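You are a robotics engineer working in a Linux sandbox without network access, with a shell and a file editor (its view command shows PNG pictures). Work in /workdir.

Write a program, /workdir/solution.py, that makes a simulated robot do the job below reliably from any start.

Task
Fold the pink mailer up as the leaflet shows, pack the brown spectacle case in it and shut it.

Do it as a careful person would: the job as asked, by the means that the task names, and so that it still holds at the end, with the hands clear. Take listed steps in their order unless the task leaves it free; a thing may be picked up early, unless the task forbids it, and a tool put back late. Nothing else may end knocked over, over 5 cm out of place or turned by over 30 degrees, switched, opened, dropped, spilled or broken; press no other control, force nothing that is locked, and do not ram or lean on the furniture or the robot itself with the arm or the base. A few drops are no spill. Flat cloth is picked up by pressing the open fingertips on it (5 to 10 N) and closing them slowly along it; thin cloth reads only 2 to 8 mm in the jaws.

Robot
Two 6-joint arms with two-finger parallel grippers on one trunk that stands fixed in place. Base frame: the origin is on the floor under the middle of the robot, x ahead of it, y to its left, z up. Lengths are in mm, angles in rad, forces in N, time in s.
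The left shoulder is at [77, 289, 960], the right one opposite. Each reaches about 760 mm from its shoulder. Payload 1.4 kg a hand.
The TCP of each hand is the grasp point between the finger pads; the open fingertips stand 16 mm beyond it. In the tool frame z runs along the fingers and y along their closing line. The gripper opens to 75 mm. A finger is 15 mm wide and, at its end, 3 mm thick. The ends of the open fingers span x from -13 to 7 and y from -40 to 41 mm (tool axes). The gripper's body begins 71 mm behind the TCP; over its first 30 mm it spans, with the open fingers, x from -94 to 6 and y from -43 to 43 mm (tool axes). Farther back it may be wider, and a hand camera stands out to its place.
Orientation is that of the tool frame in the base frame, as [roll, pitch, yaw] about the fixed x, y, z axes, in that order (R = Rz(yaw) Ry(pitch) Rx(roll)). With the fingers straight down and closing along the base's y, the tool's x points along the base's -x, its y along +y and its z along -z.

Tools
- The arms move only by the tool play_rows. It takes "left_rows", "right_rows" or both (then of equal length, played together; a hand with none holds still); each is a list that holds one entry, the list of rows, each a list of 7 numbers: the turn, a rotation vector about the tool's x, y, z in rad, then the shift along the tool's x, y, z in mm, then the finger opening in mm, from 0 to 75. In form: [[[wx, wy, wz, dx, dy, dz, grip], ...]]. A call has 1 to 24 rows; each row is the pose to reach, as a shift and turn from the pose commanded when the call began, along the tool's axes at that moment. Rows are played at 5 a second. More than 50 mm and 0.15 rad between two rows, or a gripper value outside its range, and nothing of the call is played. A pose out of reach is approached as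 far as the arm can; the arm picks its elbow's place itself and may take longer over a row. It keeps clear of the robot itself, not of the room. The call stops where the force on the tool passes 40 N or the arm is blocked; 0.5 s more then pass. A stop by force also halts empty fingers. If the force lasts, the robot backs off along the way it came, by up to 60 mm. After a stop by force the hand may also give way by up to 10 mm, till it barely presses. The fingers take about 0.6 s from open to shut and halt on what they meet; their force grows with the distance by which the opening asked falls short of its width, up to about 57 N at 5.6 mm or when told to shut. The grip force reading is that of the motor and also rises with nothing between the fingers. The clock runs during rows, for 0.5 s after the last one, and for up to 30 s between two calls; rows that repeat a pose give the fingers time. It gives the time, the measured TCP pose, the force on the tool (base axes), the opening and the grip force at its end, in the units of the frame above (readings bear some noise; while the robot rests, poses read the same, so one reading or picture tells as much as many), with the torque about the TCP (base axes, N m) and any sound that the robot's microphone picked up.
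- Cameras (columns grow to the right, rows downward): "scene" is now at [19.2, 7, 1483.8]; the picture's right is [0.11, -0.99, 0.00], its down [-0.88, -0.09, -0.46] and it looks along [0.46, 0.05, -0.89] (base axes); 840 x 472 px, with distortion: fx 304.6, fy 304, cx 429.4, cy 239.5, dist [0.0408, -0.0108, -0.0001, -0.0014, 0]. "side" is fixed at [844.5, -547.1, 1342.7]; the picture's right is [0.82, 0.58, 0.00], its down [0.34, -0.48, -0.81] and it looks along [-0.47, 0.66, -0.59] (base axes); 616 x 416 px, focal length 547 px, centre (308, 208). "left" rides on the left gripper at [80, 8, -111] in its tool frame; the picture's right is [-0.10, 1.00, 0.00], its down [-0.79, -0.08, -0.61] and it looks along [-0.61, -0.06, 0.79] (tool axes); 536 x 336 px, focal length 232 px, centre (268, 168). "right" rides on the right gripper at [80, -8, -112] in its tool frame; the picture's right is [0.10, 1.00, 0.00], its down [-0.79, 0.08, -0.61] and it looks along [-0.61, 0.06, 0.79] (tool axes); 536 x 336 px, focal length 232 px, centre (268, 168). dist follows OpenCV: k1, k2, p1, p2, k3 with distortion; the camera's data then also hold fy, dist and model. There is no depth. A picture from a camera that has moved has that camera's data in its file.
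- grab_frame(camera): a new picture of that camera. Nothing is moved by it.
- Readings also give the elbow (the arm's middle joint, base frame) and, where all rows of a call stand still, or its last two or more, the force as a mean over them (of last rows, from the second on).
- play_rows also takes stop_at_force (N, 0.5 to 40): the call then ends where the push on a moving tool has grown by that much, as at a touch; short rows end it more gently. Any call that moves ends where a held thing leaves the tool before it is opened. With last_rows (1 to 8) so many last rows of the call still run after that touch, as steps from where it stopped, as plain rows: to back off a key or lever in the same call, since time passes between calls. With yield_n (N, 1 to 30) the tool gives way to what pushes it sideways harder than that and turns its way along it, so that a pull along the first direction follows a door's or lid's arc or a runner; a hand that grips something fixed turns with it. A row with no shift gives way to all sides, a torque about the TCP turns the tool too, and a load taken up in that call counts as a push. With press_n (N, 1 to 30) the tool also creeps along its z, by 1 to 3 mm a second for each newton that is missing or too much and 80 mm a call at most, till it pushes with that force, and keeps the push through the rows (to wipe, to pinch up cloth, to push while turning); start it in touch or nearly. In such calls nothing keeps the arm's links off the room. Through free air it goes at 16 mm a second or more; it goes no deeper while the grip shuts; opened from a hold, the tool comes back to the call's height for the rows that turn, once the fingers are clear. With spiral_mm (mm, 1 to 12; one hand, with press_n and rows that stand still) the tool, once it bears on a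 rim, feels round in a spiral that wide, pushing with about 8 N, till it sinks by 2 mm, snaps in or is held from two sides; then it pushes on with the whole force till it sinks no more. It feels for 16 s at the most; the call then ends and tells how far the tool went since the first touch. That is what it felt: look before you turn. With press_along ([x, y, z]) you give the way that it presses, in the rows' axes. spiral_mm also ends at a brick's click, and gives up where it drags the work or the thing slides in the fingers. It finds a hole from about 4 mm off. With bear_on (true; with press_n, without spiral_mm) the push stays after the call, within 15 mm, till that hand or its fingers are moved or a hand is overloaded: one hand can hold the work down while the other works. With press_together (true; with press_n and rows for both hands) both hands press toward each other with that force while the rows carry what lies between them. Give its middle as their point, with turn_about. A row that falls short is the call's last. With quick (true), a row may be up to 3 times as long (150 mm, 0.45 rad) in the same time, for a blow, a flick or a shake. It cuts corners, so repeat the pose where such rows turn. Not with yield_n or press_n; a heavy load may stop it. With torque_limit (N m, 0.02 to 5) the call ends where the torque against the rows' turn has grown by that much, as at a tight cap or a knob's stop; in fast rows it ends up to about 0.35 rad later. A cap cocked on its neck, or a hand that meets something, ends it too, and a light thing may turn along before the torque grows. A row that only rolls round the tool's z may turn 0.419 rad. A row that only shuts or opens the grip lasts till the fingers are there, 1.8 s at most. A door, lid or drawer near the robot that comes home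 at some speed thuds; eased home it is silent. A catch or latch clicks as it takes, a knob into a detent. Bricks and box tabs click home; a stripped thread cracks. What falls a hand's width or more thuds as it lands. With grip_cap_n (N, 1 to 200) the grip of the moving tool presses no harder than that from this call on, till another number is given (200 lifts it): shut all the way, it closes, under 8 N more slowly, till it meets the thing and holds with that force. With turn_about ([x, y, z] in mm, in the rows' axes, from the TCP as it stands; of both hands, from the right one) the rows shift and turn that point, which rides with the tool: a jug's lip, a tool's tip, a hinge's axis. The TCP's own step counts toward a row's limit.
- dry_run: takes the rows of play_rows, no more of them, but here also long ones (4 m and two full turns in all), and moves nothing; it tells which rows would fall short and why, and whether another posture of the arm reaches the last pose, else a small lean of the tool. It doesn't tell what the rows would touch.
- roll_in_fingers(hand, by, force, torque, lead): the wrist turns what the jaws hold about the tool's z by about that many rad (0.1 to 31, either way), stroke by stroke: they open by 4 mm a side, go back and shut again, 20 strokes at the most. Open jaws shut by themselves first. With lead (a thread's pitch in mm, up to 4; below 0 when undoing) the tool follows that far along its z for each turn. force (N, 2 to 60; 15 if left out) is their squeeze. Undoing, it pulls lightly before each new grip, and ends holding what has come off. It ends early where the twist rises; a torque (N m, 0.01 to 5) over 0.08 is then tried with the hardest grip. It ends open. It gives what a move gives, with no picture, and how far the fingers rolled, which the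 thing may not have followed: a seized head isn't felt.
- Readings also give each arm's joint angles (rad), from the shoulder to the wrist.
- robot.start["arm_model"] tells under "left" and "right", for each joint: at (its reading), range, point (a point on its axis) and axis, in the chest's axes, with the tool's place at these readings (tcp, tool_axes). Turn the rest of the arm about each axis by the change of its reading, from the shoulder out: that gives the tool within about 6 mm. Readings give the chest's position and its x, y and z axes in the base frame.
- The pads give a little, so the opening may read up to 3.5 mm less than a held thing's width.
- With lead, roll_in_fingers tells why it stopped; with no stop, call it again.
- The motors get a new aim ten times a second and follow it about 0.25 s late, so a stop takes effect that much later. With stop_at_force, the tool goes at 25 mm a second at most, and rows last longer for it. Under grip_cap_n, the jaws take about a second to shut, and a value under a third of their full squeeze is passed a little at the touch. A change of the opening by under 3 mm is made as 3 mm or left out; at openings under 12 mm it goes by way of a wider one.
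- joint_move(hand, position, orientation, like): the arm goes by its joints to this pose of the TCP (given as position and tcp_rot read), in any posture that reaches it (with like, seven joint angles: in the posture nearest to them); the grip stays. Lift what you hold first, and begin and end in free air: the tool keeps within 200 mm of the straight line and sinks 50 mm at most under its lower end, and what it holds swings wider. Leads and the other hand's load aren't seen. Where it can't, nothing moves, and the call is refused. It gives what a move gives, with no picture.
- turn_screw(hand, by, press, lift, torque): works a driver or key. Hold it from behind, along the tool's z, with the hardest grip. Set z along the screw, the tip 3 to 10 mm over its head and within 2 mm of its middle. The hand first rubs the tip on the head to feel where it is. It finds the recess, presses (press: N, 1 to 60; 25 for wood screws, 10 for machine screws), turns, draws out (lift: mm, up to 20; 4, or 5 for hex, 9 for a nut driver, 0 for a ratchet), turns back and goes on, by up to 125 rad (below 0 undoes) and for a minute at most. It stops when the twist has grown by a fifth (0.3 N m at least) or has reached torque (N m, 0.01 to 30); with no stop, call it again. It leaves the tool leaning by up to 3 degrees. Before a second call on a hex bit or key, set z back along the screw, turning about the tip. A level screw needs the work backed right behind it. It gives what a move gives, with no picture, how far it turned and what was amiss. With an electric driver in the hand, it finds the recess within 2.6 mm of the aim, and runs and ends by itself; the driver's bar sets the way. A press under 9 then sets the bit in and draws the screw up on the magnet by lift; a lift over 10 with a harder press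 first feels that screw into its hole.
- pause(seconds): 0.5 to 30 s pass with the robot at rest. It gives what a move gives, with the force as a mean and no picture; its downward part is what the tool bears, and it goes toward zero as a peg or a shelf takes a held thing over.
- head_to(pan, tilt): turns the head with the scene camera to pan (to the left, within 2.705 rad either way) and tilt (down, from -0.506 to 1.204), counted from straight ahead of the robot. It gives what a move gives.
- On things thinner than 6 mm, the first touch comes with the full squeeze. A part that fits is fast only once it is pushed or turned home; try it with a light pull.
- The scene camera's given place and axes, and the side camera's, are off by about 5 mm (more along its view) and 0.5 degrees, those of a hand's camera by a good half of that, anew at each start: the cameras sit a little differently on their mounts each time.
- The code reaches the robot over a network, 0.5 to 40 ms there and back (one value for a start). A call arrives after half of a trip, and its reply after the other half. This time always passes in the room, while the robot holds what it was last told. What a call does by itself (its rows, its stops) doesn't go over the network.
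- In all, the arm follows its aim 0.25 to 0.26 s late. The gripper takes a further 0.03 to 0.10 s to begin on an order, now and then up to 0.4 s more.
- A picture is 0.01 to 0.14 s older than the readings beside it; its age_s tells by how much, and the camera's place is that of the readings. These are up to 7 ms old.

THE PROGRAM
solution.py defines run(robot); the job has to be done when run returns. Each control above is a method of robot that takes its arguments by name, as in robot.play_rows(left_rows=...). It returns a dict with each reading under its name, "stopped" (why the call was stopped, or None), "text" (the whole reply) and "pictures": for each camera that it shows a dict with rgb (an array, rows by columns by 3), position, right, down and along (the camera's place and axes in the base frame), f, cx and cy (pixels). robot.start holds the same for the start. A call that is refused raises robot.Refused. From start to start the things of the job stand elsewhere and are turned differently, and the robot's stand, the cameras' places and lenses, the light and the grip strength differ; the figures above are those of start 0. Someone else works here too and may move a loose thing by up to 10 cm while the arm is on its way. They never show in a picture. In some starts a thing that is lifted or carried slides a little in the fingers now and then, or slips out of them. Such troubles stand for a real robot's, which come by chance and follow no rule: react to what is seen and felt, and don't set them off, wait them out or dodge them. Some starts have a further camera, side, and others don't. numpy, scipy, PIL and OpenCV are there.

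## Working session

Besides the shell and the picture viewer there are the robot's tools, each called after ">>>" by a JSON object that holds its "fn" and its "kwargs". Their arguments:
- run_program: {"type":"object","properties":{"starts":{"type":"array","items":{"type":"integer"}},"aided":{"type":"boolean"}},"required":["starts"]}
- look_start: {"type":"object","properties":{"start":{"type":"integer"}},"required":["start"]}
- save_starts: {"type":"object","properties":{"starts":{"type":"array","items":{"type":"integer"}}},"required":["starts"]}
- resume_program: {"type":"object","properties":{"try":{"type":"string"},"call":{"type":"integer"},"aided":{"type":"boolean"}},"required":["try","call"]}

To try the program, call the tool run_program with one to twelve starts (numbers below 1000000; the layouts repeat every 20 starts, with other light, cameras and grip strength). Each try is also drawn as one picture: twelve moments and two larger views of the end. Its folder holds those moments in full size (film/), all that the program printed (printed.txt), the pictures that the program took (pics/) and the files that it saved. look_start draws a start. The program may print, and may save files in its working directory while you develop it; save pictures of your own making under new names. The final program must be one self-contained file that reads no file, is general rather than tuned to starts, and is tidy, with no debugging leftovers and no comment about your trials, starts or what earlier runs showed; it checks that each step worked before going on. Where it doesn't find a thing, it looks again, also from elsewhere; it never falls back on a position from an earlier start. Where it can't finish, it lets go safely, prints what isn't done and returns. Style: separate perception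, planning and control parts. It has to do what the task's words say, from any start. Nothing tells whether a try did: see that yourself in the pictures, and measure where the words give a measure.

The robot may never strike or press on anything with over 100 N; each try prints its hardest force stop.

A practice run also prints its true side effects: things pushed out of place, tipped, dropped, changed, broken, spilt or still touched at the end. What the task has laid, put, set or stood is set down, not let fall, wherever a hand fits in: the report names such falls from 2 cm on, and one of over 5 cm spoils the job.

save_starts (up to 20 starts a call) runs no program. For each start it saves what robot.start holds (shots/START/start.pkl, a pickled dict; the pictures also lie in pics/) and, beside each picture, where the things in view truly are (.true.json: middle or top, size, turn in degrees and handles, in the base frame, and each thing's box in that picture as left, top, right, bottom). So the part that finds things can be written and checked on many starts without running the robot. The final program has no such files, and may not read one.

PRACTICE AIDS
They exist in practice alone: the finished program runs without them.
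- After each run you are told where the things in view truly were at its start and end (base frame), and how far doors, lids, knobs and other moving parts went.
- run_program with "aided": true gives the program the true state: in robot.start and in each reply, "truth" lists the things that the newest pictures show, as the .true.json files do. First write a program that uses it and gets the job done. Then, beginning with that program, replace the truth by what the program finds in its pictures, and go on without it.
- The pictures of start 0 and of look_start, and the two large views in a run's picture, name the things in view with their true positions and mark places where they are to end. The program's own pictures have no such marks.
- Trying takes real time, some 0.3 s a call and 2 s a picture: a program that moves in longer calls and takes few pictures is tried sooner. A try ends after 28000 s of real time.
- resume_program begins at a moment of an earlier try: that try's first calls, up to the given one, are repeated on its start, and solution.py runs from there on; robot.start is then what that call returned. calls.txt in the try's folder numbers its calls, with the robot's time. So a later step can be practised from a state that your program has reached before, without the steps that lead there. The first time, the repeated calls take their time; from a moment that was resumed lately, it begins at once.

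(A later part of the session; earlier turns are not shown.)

```bash
cd /workdir/src; wc -l *.py; cat p5_control.py
```

```text
   78 chk.py
   97 dbg.py
    4 dbg_run.py
   53 dry.py
    2 lib.py
   86 p1_maths.py
  126 p2_model.py
   91 p3_arm.py
  305 p4_vision.py
  179 p5_control.py
  344 p6_plan.py
  118 p7_job.py
  187 p8_steps.py
   14 x_a.py
    7 x_b.py
   24 x_cal.py
 1715 total

# ------------------------------------------------------------------ control


class Trouble(Exception):
    """A step of the job can't be done."""


NO_LOAD = np.zeros((2, 3))


class Way:
    """One stage of a hand's path: its pose, its opening, and the force that a point of it exerts.

    drive is the direction in which it has to push harder if that point lags behind.
    """

    def __init__(self, tool, opening=None, point=TIP, force=(0, 0, 0), drive=(0, 0, 0)):
        self.tool, self.opening, self.point = tool, opening, point
        self.force, self.drive = np.array(force, float), np.array(drive, float)

    def place(self):
        return apply(self.tool, self.point)

    def shifted(self, shift):
        return Way(pose(np.eye(3), shift) @ self.tool, self.opening, self.point)

    def raised(self, height):
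        return self.shifted(Z * height)

    def backed(self, length):
        return self.shifted(-self.tool[:3, 2] * length)

    def pushing(self, more, drive=0):
        return Way(self.tool, self.opening, self.point, self.force + more, self.drive + drive)


class Hands:
    """Moves both soft arms, making up for their sag, their friction and the loads wanted."""
    FRICTION = np.radians([0.36, 0.72, 0.5, 0.36, 0.48, 0.36])
    SAG = np.radians([0, 0.05, -0.12, 0.03, -0.03, 0])

    def __init__(self, robot):
        self.robot, self.reading = robot, robot.start
        self.arms = {side: Arm(robot.start, side) for side in SIDES}
        self.commanded = {side: read_pose(robot.start, side) for side in SIDES}
        self.sense = {side: np.zeros(6) for side in SIDES}
        self.aim = {side: self.joints(side) for side in SIDES}
        self.goal = dict(self.aim)
        self.load = dict.fromkeys(SIDES, NO_LOAD)
        self.opening = dict.fromkeys(SIDES, OPEN)
        self.astray, self.unsure = set(), set()

    def joints(self, side):
        return self.arms[side].read_joints(self.reading) - BACKLASH * self.sense[side]

    def tool(self, side):
        return self.arms[side].true_pose(self.joints(side))

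    def width(self, side):
        return self.reading[f"{side}_grip_width"]

    def trace(self, side, frame, ways, step):
        """The joint angles, load and opening at even steps along straight stages."""
        arm, joints = self.arms[side], self.goal[side]
        last, stages = (arm.true_pose(joints), self.load[side], self.opening[side]), []
        for way in ways:
            tool, force = frame @ way.tool, frame[:3, :3] @ way.force
            load = np.array([force, np.cross(tool[:3, :3] @ way.point, force)])
            opening = last[2] if way.opening is None else way.opening
            change = difference(last[0], tool)
            count = 1 + int(max(np.linalg.norm(change[3:]) / step, np.linalg.norm(change[:3]) / 7,
                                np.linalg.norm(force - last[1][0]) / 4, abs(opening - last[2]) / 25))
            for share in np.arange(1, count + 1) / count:
                joints, miss = arm.solve(last[0] @ nudge(change * share), joints)
                if miss > 3:
                    raise Trouble(f"the {side} hand can't reach its place")
                stages.append((joints, last[1] + (load - last[1]) * share,
                               last[2] + (opening - last[2]) * share))
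            last = (tool, load, opening)
        return stages

    def follow(self, frame, paths, step=12, grip=None, **options):
        """Each hand named passes through its ways, which are given in the frame."""
        for side in self.astray & set(paths):
            self.set_anew(side)
        paths = {side: self.trace(side, frame, ways, step) for side, ways in paths.items()}
        if grip is not None:
            paths = {side: [(joints, load, grip) for joints, load, _ in stages]
                     for side, stages in paths.items()}
        self.play(paths, **options)

    def drive(self, frame, paths, step=6, most=14):
        """Follows the ways one by one, pushing harder or less hard by how far each hand lags."""
        extra = dict.fromkeys(paths, 0.0)
        for ways in zip(*paths.values()):
            ways = dict(zip(paths, ways))
            self.follow(frame, {side: [way.pushing(way.drive * extra[side])]
                                for side, way in ways.items()}, step)
            for side, way in ways.items():
                lag = (way.place() - apply(inverse(frame) @ self.tool(side), way.point)) @ way.drive
                extra[side] = np.clip(extra[side] + 0.22 * lag, -way.force @ way.drive, most)
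                self.on_step(side, frame, way, extra[side])

    def on_step(self, *a): pass

    def grip(self, side, opening, cap=200, rows=3):
        self.play({side: [(self.goal[side], self.load[side], opening)] * rows}, grip_cap_n=cap)

    def swing(self, **goals):
        """Each hand named goes by its joints to a (joint angles, opening), in free air."""
        paths = {}
        for side, (joints, opening) in goals.items():
            if side in self.astray | self.unsure:
                self.set_anew(side)
            count = 1 + int(np.abs((joints - self.goal[side]) * [2, 2, 2, 1, 1, 1]).max() / 0.12)
            paths[side] = [(self.goal[side] + (joints - self.goal[side]) * (k + 1) / count,
                            NO_LOAD, opening) for k in range(count)]
        self.play(paths)

    def set_anew(self, side):
        """After a move that fell short, gives the arm a known aim again: just above itself."""
        arm = self.arms[side]
        tool = pose(np.eye(3), Z * 10) @ read_pose(self.reading, side)
        self.reading = self.robot.joint_move(
            hand=side, position=tool[:3, 3].tolist(), like=self.reading[f"{side}_joint angles"],
            orientation=Rotation.from_matrix(tool[:3, :3]).as_euler("xyz").tolist())
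        self.commanded[side], self.sense[side], self.load[side] = tool, np.zeros(6), NO_LOAD
        self.aim[side] = self.goal[side] = arm.solve(tool, self.joints(side), true=False)[0]
        self.astray.discard(side)
        self.unsure.discard(side)

    def aims(self, side, stages):
        """What to ask of the joints so that they come to the stages' angles and loads."""
        arm, result = self.arms[side], []
        for joints, load, opening in stages:
            change = joints - self.goal[side]
            self.sense[side] = np.where(np.abs(change) > 0.001, np.sign(change), self.sense[side])
            lead = arm.jacobian(joints)[1].T @ load.ravel() / 1000 / STIFFNESS
            aim = np.clip(joints + lead + self.FRICTION * self.sense[side] + self.SAG, *arm.limits)
            change = difference(arm.chain(self.aim[side])[0], arm.chain(aim)[0])
            count = 1 + int(max(np.linalg.norm(change[3:]) / 45, np.linalg.norm(change[:3]) / 8))
            result += [(arm.chain(self.aim[side] + (aim - self.aim[side]) * (k + 1) / count)[0],
                        opening) for k in range(count)]
            self.aim[side], self.goal[side] = aim, joints
            self.load[side], self.opening[side] = load, opening
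        return result

    def row(self, side, tool, opening):
        step = difference(self.commanded[side], tool)
        return [*np.radians(step[:3]).tolist(), *step[3:].tolist(), float(opening)]

    def play(self, paths, **options):
        """Plays the stages, going on when a flap leaves the jaws and giving up at any other stop."""
        paths = {side: self.aims(side, stages) for side, stages in paths.items()}
        length = max(map(len, paths.values()))
        queue = [{side: path[max((k + 1) * len(path) // length - 1, 0)] for side, path in paths.items()}
                 for k in range(length)]
        while queue:
            batch = queue[:24]
            rows = {f"{side}_rows": [[self.row(side, *step[side]) for step in batch]] for side in paths}
            self.reading = self.robot.play_rows(**rows, **options)
            self.on_reply()
            stop = self.reading["stopped"]
            if stop and "left the tool" in stop:
                self.commanded.update({side: read_pose(self.reading, side) for side in paths})
                self.unsure.update(paths)
                row = re.search(r"row (\d+)", stop)
                queue = queue[int(row[1]) - 1 if row else 0:]
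                queue.insert(0, {side: (between(self.commanded[side], tool, 0.5), opening)
                                 for side, (tool, opening) in queue[0].items()})
            elif stop or "out of reach" in self.reading["text"]:
                self.astray.update(paths)
                raise Trouble(stop or "a hand fell short of its place")
            else:
                self.commanded.update({side: tool for side, (tool, _) in batch[-1].items()})
                queue = queue[24:]

    def on_reply(self): pass
```

```bash
cd /workdir/src; cat p6_plan.py
```

```text
# ------------------------------------------------------------------ planning


def stance(camera, lean_x=0.0, lean_y=0.0):
    """A hand pointing down, its camera toward that bearing, its wrist leant toward x and y."""
    return rotation(np.radians([-lean_y, lean_x, 0])) @ turn(Z, camera) @ np.diag([1.0, -1, -1])


def at(matrix, place, point=TIP, opening=0.0, **push):
    """The way that brings a point of the hand to a place."""
    return Way(pose(matrix, np.asarray(place, float) - matrix @ point), opening, point, **push)


def pad(matrix, toward, opening=OPEN):
    """The inner edge of the fingertip that lies in that direction."""
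    return TIP + Y * np.sign(matrix[:, 1] @ toward) * opening / 2


HAND_HULL = np.vstack([finger_corners(1, OPEN), finger_corners(-1, OPEN), PALM, CAMERA_BODY])
INWARD = unit([1, 1, 0])


def is_clear(arm, joints, floor, depth):
    """Whether hand and wrist are above a height, off the robot's body and not too far in."""
    tool, axles, _ = arm.chain(joints)
    points = np.vstack([apply(tool, HAND_HULL), axles[3:] - [40, 0, 40]])
    return (points[:, 2].min() > floor and (points @ INWARD).max() < depth
            and not ((points[:, 0] < 215) & (points[:, 2] < 875)).any()
            and np.linalg.norm(points[:, :2], axis=1).min() > 190
            and (joints > arm.limits[0] + 0.05).all() and (joints < arm.limits[1] - 0.05).all())


def rest_joints(arm):
    s = SIDES[arm.side]
    return arm.solve(pose(stance(180 - 20 * s), [270, 370 * s, 980]), arm.home)[0]


def survey_joints(arm, frame, count=8):
    """Postures as unlike as may be, one after another, from which the hand sees the blank."""
    random, depth = np.random.default_rng(0), frame[:3, 3] @ INWARD + 200
    start, options = rest_joints(arm), []
    for _ in range(600):
        target = apply(frame, [random.uniform(-60, 60), random.uniform(-30, 70), 0])
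        home = bearing(arm.points[1] - target)
        toward, lean = home + random.uniform(-120, 120), random.uniform(0, 45)
        matrix = stance(home + random.uniform(-100, 100), lean * cos(toward), lean * sin(toward))
        camera = pose(matrix, [0, 0, 0]) @ arm.mount
        place = target - camera[:3, 2] * random.uniform(250, 340) - camera[:3, 3]
        if camera[2, 2] < -0.6:
            joints, miss = arm.solve(pose(matrix, place), start)
            if miss < 1 and 0.5 < joints[2] < 2.7 and is_clear(arm, joints, TABLE_Z + 80, depth):
                options.append(joints)
        if len(options) == 60:
            break
    chosen = [np.median(options, 0)]
    while len(chosen) <= count:
        chosen.append(max(options, key=lambda a: min(np.linalg.norm(a - b) for b in chosen)))
    route, left = [start], chosen[1:]
    while left:
        route.append(left.pop(np.argmin([np.linalg.norm(a - route[-1]) for a in left])))
    return route[1:]


def lookout_joints(arm, target, toward, distance=420):
    """The posture in which the hand's camera looks at the target from that bearing."""
    matrix = stance(toward)
    camera = pose(matrix, [0, 0, 0]) @ arm.mount
    for rise in np.arange(0, 41, 10):
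        tilt = turn(np.cross(Z, matrix[:, 0]), rise)
        place = target - tilt @ (camera[:3, 2] * distance + camera[:3, 3])
        joints, miss = arm.solve(pose(tilt @ matrix, place), arm.home)
        if miss < 1 and joints[2] > 0.4:
            break
    return joints


def work_frame(table):
    """Where on the table the mailer is folded: between the arms, its lid away from them."""
    footing = [(98, -56, 0), (0, -108, 0), (200, 0, 0)]
    for y in range(-20, 200, 5):
        frame = on_table(425, y, -70)
        if least_margin(table, apply(frame, footing)) > 20:
            return frame
    raise Trouble("there is no room on the table to fold the mailer")


def can_reach(arm, tools):
    joints = arm.home
    for tool in tools:
        joints, miss = arm.solve(tool, joints)
        if miss > 1 or joints[2] < 0.35:
            return False
    return True


def case_grasp(arm, case):
    """The most upright grasp across the case that the arm reaches, in the case's frame, or None."""
    end, flank = np.sign(apply(inverse(case), arm.points[1])[:2])
    options = product((0, 10, 20, 30), (0, 5, 10), (0, 10, 20))
    for lean, tilt, along in sorted(options, key=lambda o: np.sum(np.divide(o, [25, 7, 15]) ** 2)):
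        matrix = turn(X, -flank * tilt) @ stance(90 - 90 * end, end * lean)
        way = at(matrix, [end * along, 0, 5 + 40 * sin(tilt)], opening=OPEN)
        if can_reach(arm, [case @ way.raised(60).tool, case @ way.tool]):
            return way
    return None


def pressing(arm, place, **push):
    """A shut hand on a place near the table, leaning toward its shoulder as far as it must."""
    home = arm.points[1] - place
    lean, toward = np.clip((np.linalg.norm(home[:2]) - 430) / 3.8, 0, 50), bearing(home)
    return at(stance(toward, lean * cos(toward), lean * sin(toward)), place, **push)


def drag_tracks(arms, table, frame, goal):
    """For each hand, the track of a spot on the blank by which it's slid toward the goal."""
    spots = np.array(list(product(range(-190, 191, 20), range(-90, 251, 20), [BOARD])))
    rim = 18 * np.array([(cos(a), sin(a), 0) for a in range(0, 360, 45)])
    spots = spots[(panel_at(spots[:, None] + rim) >= 0).all(1)]
    for share in (1, 0.6, 0.3):
        tracks = np.stack([apply(between(frame, goal, part), spots)
                           for part in np.linspace(0, share, 9)], 1)
        usable = np.array([t[:, 0].min() > 315 and least_margin(table, t) > 25 for t in tracks])
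        reach = [np.linalg.norm(tracks - arm.points[1], axis=2).max(1) for arm in arms.values()]
        strain = [np.where(usable & (r < 635), np.maximum(r, 520), np.inf) for r in reach]
        apart = tracks[:, None] - tracks[None]
        span = np.linalg.norm(apart[:, :, 0], axis=-1)
        cost = np.where((span > 200) & (apart[..., 1].min(-1) > 150),
                        strain[0][:, None] + strain[1] - span / 3, np.inf)
        if np.isfinite(cost.min()):
            return dict(zip(arms, tracks[list(np.unravel_index(cost.argmin(), cost.shape))]))
    raise Trouble("the blank is out of the hands' reach")


def drag_ways(arm, track, press):
    """The ways of a hand that comes down on a spot, and of one that slides it along a track."""
    down, length = -Z * press, np.linalg.norm(track[-1] - track[0])
    drive = (track[-1] - track[0]) / max(length, 10)
    return ([pressing(arm, track[0] + Z * 50), pressing(arm, track[0] + Z * 4),
             pressing(arm, track[0], force=down)],
            [pressing(arm, place, force=down + 0.5 * press * drive, drive=drive)
             for place in [*track, track[-1]]])


def lift_landing(crease, out, width, camera, lean):
    """Open fingers astride a flap: one comes down just inside its crease, one beyond its edge.

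    The wrist leans along the crease, toward the camera's side.
    """
    matrix = turn(np.cross(out, Z), -4.5) @ stance(camera, lean * cos(camera), lean * sin(camera))
    inset = min(20, OPEN - 3 - width)
    opening = min(width + inset + 5, OPEN)
    way = at(matrix, np.array([*crease, BOARD]) - out * inset, pad(matrix, -out, opening), opening)
    return [way.raised(80), way.raised(12), way.raised(4), way.pushing(-Z * 15)]


def lift_way(landed, out, tilt, press=21):
    """The hand pivots on the inner fingertip, so that the outer one takes the flap's edge up."""
    return at(turn(np.cross(out, Z), tilt) @ landed.tool[:3, :3], landed.place(), landed.point,
              landed.opening, force=-Z * press)


def through(keys, step=16):
    """Rows of numbers filled in between, so that the first one changes by a step at most."""
    keys = np.array(keys, float)
    rows = [keys[0]]
    for a, b in zip(keys, keys[1:]):
        count = max(1, int(np.ceil(abs(b[0] - a[0]) / step)))
        rows += [a + (b - a) * (k + 1) / count for k in range(count)]
    return rows


def folding(rests, folds, panel, spot, matrix, point=TIP, opening=0.0, stay=0.0):
    """The way that holds creases at the given angles by pushing on a spot of a panel's outside.

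    stay is a further force toward the crease, which keeps the finger on and the mailer down.
    """
    poses = panel_poses({**rests, **folds})
    frame, (creases, axes) = poses[NAMES.index(panel)], crease_lines(poses)
    place = apply(frame, [*spot, -BOARD / 2])
    levers = [np.cross(axes[j], place - creases[j]) for j in map(NAMES.index, folds)]
    moments = [crease_moment(name, angle, rests.get(name, 0)) for name, angle in folds.items()]
    force = np.linalg.lstsq(levers, moments, rcond=None)[0] - frame[:3, :3] @ PANELS[panel][2] * stay
    return at(matrix, place, point, opening, force=force, drive=frame[:3, 2])


def rolling(rests, folds, panel, edge, matrix, opening, stay=0.0, depth=13, back=False):
    """A finger that takes a panel along by its edge and rolls over that onto its face.

    It reaches past the edge by the depth, and pushes with the pad of the outer finger
    or else with the back of the inner one.
    """
    out, frame = PANELS[panel][2], panel_poses({**rests, **folds})[NAMES.index(panel)]
    facing = Y * np.sign(matrix[:, 1] @ -out)
    tip = TIP + facing * (opening / 2 + 2.5 if back else -opening / 2)
    shank = tip + depth * (0.27 * back * facing - Z)
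    if matrix @ (tip - shank) @ frame[:3, 2] > 0:
        return folding(rests, folds, panel, edge - out[:2] * depth, matrix, tip, opening, stay)
    askew = 1 - (matrix @ facing @ frame[:3, 2]) ** 2
    return folding(rests, folds, panel, edge, matrix, shank, opening, stay + 2.5 * askew ** 0.5)


def holding(place, force, *lean):
    """A shut hand that comes down on the base to keep it from sliding."""
    way = at(stance(*lean), [*place, BOARD])
    return [way.backed(90), way.raised(14), way.raised(4), way.pushing(-Z * force)]


def blend(angle, marks, *stances):
    """The stance that lies among those given as the angle does among their marks."""
    return stance(*(np.interp(angle, marks, values) for values in zip(*stances)))


def scoop_ways(rests, angles):
    """Open jaws reach over the lid's left rim, and the lower one takes it up."""
    def way(angle):
        matrix = blend(angle, [15, 88], (270, -62, -10), (235, -69, -20))
        return folding(rests, {"back": angle}, "back", (-82, 128), matrix, pad(matrix, -Z), OPEN)

    return [way(angle) for angle in angles]


def braced(hold, ways):
    """The ways of a holding hand that takes up the sideways push of the other one."""
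    return [hold.pushing(-0.7 * way.force * [1, 1, 0]) for way in ways]


def back_wall_ways(rests, angles):
    def way(angle):
        matrix = blend(angle, [45, 100], (278, -55, -6), (268, -52, 14))
        spot = [np.interp(angle, [70, 120], ends) for ends in ([-77, -68], [126, 112])]
        return folding(rests, {"back": angle}, "back", spot, matrix,
                       stay=np.interp(angle, [100, 125, 160], [0, 3.5, 1]))

    return [way(angle) for angle in angles]


def front_wall_ways(rests, angles):
    def way(angle):
        matrix = blend(angle, [60, 110], (23, 39, -25), (23, 39, -45))
        return rolling(rests, {"front": angle}, "front", np.array([62, -108.0]), matrix, 20, 1)

    return [way(angle) for angle in angles]


def shut_fingers():
    """Points along the four outer edges of the shut fingers."""
    corners = np.hstack([finger_corners(side, 0).reshape(-1, 4, 3)[:, 1::2] for side in (1, -1)])
    return np.vstack([np.linspace(a, b, 6).reshape(-1, 3) for a, b in zip(corners[:3], corners[1:])])


SHUT_FINGERS = shut_fingers()


def nudging(rests, folds, panel, spot, matrix):
    """Shut fingers, their tip at a spot, push on a panel's outside with whichever part leads."""
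    index = NAMES.index(panel)
    axes = panel_poses({**rests, **folds})[index, :3, :3]
    flat = (SHUT_FINGERS - TIP) @ matrix.T @ axes + [*spot, 0]
    lead = np.where(panel_at(flat) == index, flat[:, 2], -np.inf).argmax()
    return folding(rests, folds, panel, flat[lead, :2], matrix, SHUT_FINGERS[lead])


def ear_way(rests, ear, angle, matrix):
    spot = [np.interp(angle, [70, 130], ends) for ends in ([138, 135], [69, 76])]
    return nudging(rests, {ear: angle}, ear, np.sign(PANELS[ear][3][0]) * spot, matrix)


EAR_STANCES = {"left back ear": ((248, -46, -5), (273, -39, -23), (276, -8, -38)),
               "left front ear": ((318, -30, -6), (268, -38, -13), (210, -40, -3)),
               "right back ear": ((224, 35, -23), (228, 42, -22), (236, 12, -40)),
               "right front ear": ((232, 31, -12), (275, 40, -14), (305, 47, -3))}
EAR_HOLDS = {"right": ((78, 0), 14, -5, 36, -4), "left": ((-65, -3), 14, 186, -20, 0)}


def ear_ways(rests, ear, angles):
    return [ear_way(rests, ear, angle, blend(angle, [20, 70, 158], *EAR_STANCES[ear])) for angle in angles]


WALL_HOLDS = {"left": ((-64, -6), 17, 270, 0, -23), "right": ((58, -12), 17, 268, 0, -24)}


def astride(side, out, height, opening, lean, tilt=30):
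    """Jaws astride a side flap, placed by the tip of the outer finger and leaning outward."""
    s = -SIDES[side]
    matrix = turn(Y, lean * s) @ stance(270, 0, -tilt)
    return at(matrix, [out * s, 0, height], pad(matrix, X * s, opening), opening)


def on_outer_wall(angle, radius):
    """How far out and how high a place on a side wall's outer face lies."""
    return (98 + radius * cos(angle) + BOARD / 2 * sin(angle),
            BOARD / 2 + radius * sin(angle) - BOARD / 2 * cos(angle))


def sheathe_ways(side):
    """Open jaws slide over the lifted side flap as far as its top crease, raising it a little."""
    s, ways = -SIDES[side], []
    for push, *row in ((0, 220, 7, 36, 42, 5), (1, 196, 7, 36, 42, 5), (3, 172, 6, 34, 42, 8),
                       (2, 162, 11, 30, 40, 14), (3, 153, 19, 27, 35, 21), (3, 144, 25, 24, 30, 27),
                       (3, 139, 27, 21, 27), (2, 139, 27, 13, 27), (2, 139, 27, 5, 27)):
        deeper, lift = turn(Y, row[3] * s) @ -Z, turn(Y, row[3] * s) @ X * -s
        ways.append(astride(side, *row).pushing(push * (deeper + 0.7 * lift), deeper))
    return ways


def crease_ways(side):
    """The shut jaws keep the flap straight and lay the outer wall down, so that the top crease bends."""
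    return [astride(side, *np.add(on_outer_wall(angle, 50), [1, 1]), 3, lean).pushing(-Z * press)
            for angle, lean, press in ((26, 14, 2), (17, 2, 3), (8, -9, 4), (3, -18, 6), (15, -12, 0), (30, -4, 0))]


def stand_ways(side, angles):
    """With the flap between the wide open jaws, the outer finger stands the outer wall up."""
    inward = [turn(Y, angle * SIDES[side]) @ Z for angle in angles]
    return [astride(side, *on_outer_wall(angle, 43), OPEN, 45, np.interp(angle, [30, 75], [18, 30]))
            .pushing(2 * way, way) for angle, way in zip(angles, inward)]


def unsheathe_ways(side):
    return [astride(side, *row) for row in ((145, 26, 20, 12), (142, 25, 40, 34), (138, 24, 62, 46, 22))]


def roll_over_ways(side):
    """The outer finger backs the outer wall while the inner one takes the inner wall down."""
    return [astride(side, 100, height, opening, lean).pushing(-Z * press + X * SIDES[side], -Z)
            for height, opening, lean, press in ((47, 56, 46, 0), (46, 42, 36, 1), (44, 39, 20, 1), (38, 36, 10, 2),
                                                 (30, 29, 4, 3), (24, 21, 0, 3))]


def pinning(rests, side, press=19):
    """The flat sides of both fingers come down on a side's two ears, which draws their walls upright."""
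    s, ways = -SIDES[side], []
    matrix = stance(90 - 90 * s, 52 * s)
    for share in (0, 0.4, 0.8, 1.2):
        poses = panel_poses({**rests, **{wall: rests[wall] + (90 - rests[wall]) * share
                                         for wall in ("front", "back")}})
        front, back = (apply(poses[NAMES.index(f"{side} {wall} ear")], [132 * s, 100 * t, 0])
                       for wall, t in (("front", -1), ("back", 1)))
        ways.append(at(matrix, (front + back) / 2 - X * s * 4 * share, np.array([8, 0, 2.0]),
                       min(back[1] - front[1] - 11, OPEN),
                       force=-Z * press * (0.4 + 0.5 * share), drive=-Z))
    return [ways[0].shifted([40 * s, 0, 80]), ways[0].raised(20), ways[0].raised(3), *ways]
```

```bash
cd /workdir/src; cat p7_job.py p8_steps.py
```

```text
# ------------------------------------------------------------------ hands and eyes together

ROOM = np.eye(4)
OTHER = {"left": "right", "right": "left"}
LOOKOUTS = {"left": 110, "right": -110}


class Bench:
    """The hands and cameras, with what is known about the mailer."""

    def __init__(self, robot):
        self.robot, self.hands = robot, Hands(robot)
        self.arms = self.hands.arms
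        self.frame, self.angles, self.table, self.watching = None, {}, None, set()
        self.scene = camera_pose(robot.start["pictures"]["scene"])
        self.table_colour = dict.fromkeys(["scene", *SIDES])

    def rest(self, *sides):
        self.watching -= set(sides)
        self.hands.swing(**{side: (rest_joints(self.arms[side]), OPEN) for side in sides})

    def withdraw(self, *sides):
        """The hands go to where their cameras overlook the mailer."""
        target = apply(self.frame, [0, 40, 20])
        self.hands.swing(**{side: (lookout_joints(self.arms[side], target, LOOKOUTS[side]), OPEN)
                            for side in sides})
        self.watching |= set(sides)

    def view(self, camera):
        """A new picture, with the hands masked out."""
        self.shot = self.robot.grab_frame(camera=camera)
        place = (self.scene if camera == "scene"
                 else self.arms[camera].true_camera(self.hands.joints(camera)))
        view = View(self.shot["pictures"][camera], place, self.table_colour[camera])
        self.table_colour[camera] = view.table_colour
        for side in SIDES:
            width = self.hands.width(side)
            for part in (finger_corners(1, width), finger_corners(-1, width), PALM, CAMERA_BODY):
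                if side != camera or part is not CAMERA_BODY:
                    view.hide(apply(self.hands.tool(side), part))
        return view

    def survey(self):
        """Finds the flat blank and learns the errors of the arms and cameras from views of it."""
        self.rest(*SIDES)
        scene = self.view("scene")
        frame = Fit([scene], find_blank(scene)[0], {}, [0.01, 0.01, 4, 10, 10, 0.01]).frame
        sightings = {side: [] for side in SIDES}
        for side, arm in self.arms.items():
            for joints in survey_joints(arm, frame):
                self.hands.swing(**{side: (joints, OPEN)})
                view = self.view(side)
                guess, _ = find_blank(view, heading(frame) + np.arange(-12, 13, 3))
                fit = Fit([view], guess, {}, [4, 4, 4, 15, 15, 15], reaches=(24, 16, 8, 4, 2.5))
                if fit.share > 0.75:
                    sightings[side].append(Sighting(self.hands.joints(side), view, fit))
            self.rest(side)
        self.frame, miss = calibrate(self.arms, sightings, frame)
        print('calibrated', [len(s) for s in sightings.values()], round(miss, 2))
        scene.slack = np.array([0.5, 0.5, 0.5, 6, 6, 8])
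        self.scene = scene.camera = Fit([scene], self.frame, {}, np.full(6, 0.01)).cameras[0]
        self.table = find_table(scene, self.frame)

    def look(self, shift=12):
        """Takes the hands off and finds the mailer and its angles anew."""
        self.withdraw(*SIDES)
        views = [self.view(camera) for camera in ("left", "right", "scene")]
        for view in views:
            view.slack = np.array([0.2, 0.2, 0.2, 1.5, 1.5, 1.5])
        self.views = views
        self.estimate(views, shift)

    def estimate(self, views, shift):
        fit = Fit(views, self.frame, self.angles, [0.01, 0.01, shift / 3, shift, shift, 0.01])
        self.frame = fit.frame
        return fit

    def approach(self, frame=None, **ways):
        """Each hand named goes by its joints to a way in free air."""
        if self.watching - set(ways):
            self.rest(*self.watching - set(ways))
        self.watching, goals = set(), {}
        for side, way in ways.items():
            arm = self.arms[side]
            joints, miss = arm.solve((self.frame if frame is None else frame) @ way.tool, arm.home)
            if miss > 3:
                raise Trouble(f"the {side} hand can't reach its place")
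            goals[side] = (joints, way.opening)
        self.hands.swing(**goals)

    def move(self, side, ways, **options):
        self.hands.follow(self.frame, {side: ways}, **options)

    def move_both(self, **paths):
        self.hands.follow(self.frame, paths)

    def drive(self, most=14, **paths):
        self.hands.drive(self.frame, paths, most=most)

    def hold(self, side, ways):
        self.approach(**{side: ways[0]})
        self.move(side, ways[1:])

    def here(self, side, point=TIP):
        """The way that a hand has truly come to."""
        return Way(inverse(self.frame) @ self.hands.tool(side), self.hands.opening[side], point)

    def let_go(self, side, length=90):
        """The hand stops pushing and backs off, up at first and then along its own axis."""
        way = self.here(side)
        self.move(side, [way, way.raised(8), way.raised(8).backed(length)])

    def rise(self, height, *sides):
        """The hands stop pushing and go straight up from where they are."""
        here = {side: Way(self.hands.tool(side)) for side in sides}
        self.hands.follow(ROOM, {side: [way, way.raised(height)] for side, way in here.items()})


# ------------------------------------------------------------------ the job


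def locate_case(bench):
    """Finds the case from afar, then from near by with the right hand's camera."""
    bench.rest(*SIDES)
    case = find_case(bench.view("scene"))
    if case is None:
        raise Trouble("the case can't be found")
    arm = bench.arms["right"]
    toward = bearing(arm.points[1] - case[:3, 3])
    bench.hands.swing(right=(lookout_joints(arm, case[:3, 3], toward, 360), OPEN))
    near = find_case(bench.view("right"), case[:3, 3])
    return case if near is None else near


def slide_case(bench, goal):
    """A fingertip on its top slides the case to a place on the table."""
    arm = bench.arms["right"]
    for _ in range(4):
        case = locate_case(bench)
        shift = (goal - case[:3, 3]) * [1, 1, 0]
        print('case', case[:2, 3].round(), round(heading(case)), 'goal', goal[:2].round(), TRUTH['C']['centre'], TRUTH['C']['yaw'], TRUTH['C']['tilt'])
        if np.linalg.norm(shift) < 25:
            return
        home, ahead = apply(inverse(case), arm.points[1]), unit(shift) @ case[:3, :3]
        spot = apply(case, [35 * unit(home)[0], -4 * ahead[1], CASE[2]])
        down, along = drag_ways(arm, np.linspace(spot, spot + shift, 9), 8)
        bench.approach(ROOM, right=down[0])
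        bench.hands.follow(ROOM, {"right": down})
        bench.hands.drive(ROOM, {"right": along}, step=10)
        bench.rise(50, "right")
    raise Trouble("the case won't slide to its place")


def slide_blank(bench, work):
    """Two fingertips slide the blank to the work frame."""
    for _ in range(5):
        off = difference(work, bench.frame)
        if abs(off[2]) < 4 and np.linalg.norm(off[3:]) < 15:
            return
        tracks = drag_tracks(bench.arms, bench.table, bench.frame, work)
        plans = {side: drag_ways(bench.arms[side], track, 9) for side, track in tracks.items()}
        bench.approach(ROOM, **{side: down[0] for side, (down, _) in plans.items()})
        bench.hands.follow(ROOM, {side: down for side, (down, _) in plans.items()})
        bench.hands.drive(ROOM, {side: along for side, (_, along) in plans.items()}, step=10)
        bench.rise(60, *SIDES)
        bench.rest(*SIDES)
        bench.frame = find_blank(bench.view("scene"))[0]
        bench.look()
    raise Trouble("the blank won't slide to its place")


def lift_flap(bench, side, crease, out, width, camera, lean, angle):
    landing = lift_landing(crease, out, width, camera, lean)
    bench.hold(side, landing)
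    landed = bench.here(side, landing[0].point)
    bench.move(side, [lift_way(landed, out, tilt) for tilt in (-1.5, -0.5)])
    bench.hands.grip(side, 0, 13, 6)
    rep(bench, side, 'clamp', pad(landing[0].tool[:3, :3], out, bench.hands.width(side)), cams=())
    for tilt in (0.5, 1.5, 2.5, 4, 6, 9, 13, 18, *np.arange(24, angle + 1, 6)):
        way = lift_way(landed, out, tilt)
        if bench.hands.width(side) < 35 or not can_reach(bench.arms[side], [bench.frame @ way.tool]):
            break
        bench.move(side, [way], grip=0, step=2)
    rep(bench, side, 'up', cams=())
    bench.hands.grip(side, OPEN)
    bench.move(side, [lift_way(landed, out, 15, 5), lift_way(landed, out, 15, 0).raised(50)], grip=OPEN)
    bench.look()


def scoop_back_wall(bench):
    """A press on the lifted front wall tips the lid off the table, so that a finger gets under."""
    rests = bench.angles
    hold = holding((-10, -8), 18, 12, 8, -33)
    touch, flat = (at(hold[-1].tool[:3, :3], [-25, -56.5 - 32 * cos(a), BOARD + 32 * sin(a)])
                   for a in (rests["front"], 0))
    bench.hold("right", [touch.raised(70), touch.raised(8), touch, flat.pushing(-Z * 6)])
    rep(bench, 'right', 'seesaw', cams=('side',))
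    under = scoop_ways(rests, [8])[0].shifted([4, -4, 0])
    bench.hold("left", [under.shifted([-90, -40, 90]), under.shifted([-72, -5, 25]), under.shifted([-62, 0, 0]), under])
    rep(bench, 'left', 'under', under.point, cams=('side',))
    bench.move("right", [flat, touch.raised(15), hold[-1].raised(45), *hold[1:]])
    rep(bench, 'right', 'hold', cams=('side',))
    bench.drive(left=scoop_ways(rests, [20, 32, 44, 56, 68, 78, 86, 88]))
    rep(bench, 'left', 'end', under.point, cams=('side',))
    back = scoop_ways({**rests, "back": 43}, [70, 55, 43])
    clear = back[-1].shifted([0, 10, -10])
    bench.move("left", [*back, clear, clear.shifted([-85, -10, 25]), clear.shifted([-100, -40, 80])])
    bench.let_go("right")
    bench.look()


def raise_back_wall(bench):
    rests = bench.angles
    rest = rests["back"]
    hold = holding((20, -33), 18, 11, 28, -42)
    bench.hold("right", hold)
    ways = back_wall_ways(rests, [*np.linspace(rest - 8, 110, 8), 118, 126, 133, 139, 142, 142])
    behind = ways[0].shifted(np.array([0, sin(rest), -cos(rest)]) * np.interp(rest, [45, 80], [26, 10]) + Z * 4)
    bench.hold("left", [behind.shifted([-100, -40, 80]), behind.shifted([-80, -5, 15]), behind])
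    bench.drive(left=ways, right=braced(hold[-1], ways))
    rep(bench, 'left', 'end', cams=('side',))
    back = back_wall_ways({**rests, "back": 80}, [130, 115, 100, 80])
    bench.move_both(left=back, right=[hold[-1]])
    bench.move("left", [back[-1].shifted([0, 20, 0]), back[-1].shifted([-110, 10, 40])])
    bench.let_go("right")
    bench.look()


def raise_front_wall(bench):
    rests = bench.angles
    hold = holding((4, 8), 19, 184, -27, -2)
    ways = front_wall_ways(rests, [*np.linspace(rests["front"], 130, 11), 138, 144, 146, 146])
    bench.hold("left", hold)
    bench.hold("right", [ways[0].shifted([0, -30, 70]), ways[0].shifted([0, -14, 3]), ways[0].shifted([0, -3, 0])])
    bench.drive(right=ways, left=braced(hold[-1], ways))
    rep(bench, 'right', 'end', cams=('side',))
    back = front_wall_ways({**rests, "front": 79}, [130, 115, 100, 79])
    bench.move_both(right=back, left=[hold[-1]])
    bench.move("right", [back[-1].shifted([0, -15, 5]), back[-1].shifted([20, -25, 70])])
    bench.let_go("left")
    bench.look()


def fold_ears(bench, side, ears):
    """One hand holds the base while the other bends ears in far enough to stay."""
    rests = dict(bench.angles)
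    bench.hold(OTHER[side], holding(*EAR_HOLDS[OTHER[side]]))
    for ear in ears:
        ways = ear_ways(rests, ear, [*np.linspace(rests[ear] - 20, 140, 9), 152, 158])
        if ear == ears[0]:
            bench.approach(**{side: ways[0].backed(100)})
        bench.move(side, [ways[0].backed(100), ways[0].backed(0)])
        bench.drive(**{side: ways[1:]})
        rep(bench, side, 'end', cams=('side',))
        rests[ear] = 78
        back = ear_ways(rests, ear, [140, 120, 100])
        bench.move(side, [*back, back[-1].backed(100)])
    bench.let_go(OTHER[side])
    bench.look()


def crease_side_wall(bench, side):
    """Breaks in the creases at the outer wall's top and foot, which the softer third one would spare."""
    bench.hold(OTHER[side], holding(*WALL_HOLDS[OTHER[side]]))
    sheathe = sheathe_ways(side)
    bench.hold(side, [sheathe[0].raised(90), sheathe[0].raised(12), sheathe[0]])
    bench.drive(5, **{side: sheathe[1:]})
    bench.hands.grip(side, 0, 45, 5)
    rep(bench, side, 'clamp', sheathe[-1].point)
    for w in crease_ways(side):
        bench.move(side, [w], step=5, grip=0)
        rep(bench, side, 'crease', w.point, cams=())
    bench.move(side, unsheathe_ways(side))
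    rep(bench, side, 'open', w.point)
    bench.drive(4, **{side: stand_ways(side, [32, 47, 62, 76, 88, 96])})
    back = [way.backed(0) for way in stand_ways(side, [80, 60, 42])]
    bench.move(side, [*back, back[-1].backed(90)])
    bench.let_go(OTHER[side])
    bench.look()


def close_side_wall(bench, side):
    """Stands the outer wall up and rolls the inner one over the ears, till its tabs click."""
    rests, other = bench.angles, OTHER[side]
    if rests[f"{other} outer"] > 80:
        bench.hold(other, holding(*WALL_HOLDS[other]))
    else:
        pin = pinning(rests, other)
        bench.hold(other, pin[:3])
        bench.move(other, pin[3:], step=4)
        rep(bench, other, 'pin', pin[0].point)
    stand = stand_ways(side, np.linspace(rests[f"{side} outer"] - 10, 89, 5))
    bench.hold(side, [stand[0].backed(90), stand[0].backed(0)])
    bench.drive(4, **{side: stand[1:] + roll_over_ways(side)})
    for cap in (10, 25):
        bench.hands.grip(side, 0, cap, 6)
        rep(bench, side, 'squeeze', stand[0].point)
    bench.hands.grip(side, 30)
    rep(bench, side, 'open', stand[0].point)
    here = bench.here(side)
    bench.move(side, [here, here.raised(70), here.raised(70).backed(50)])
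    bench.let_go(other)
    bench.look()
```

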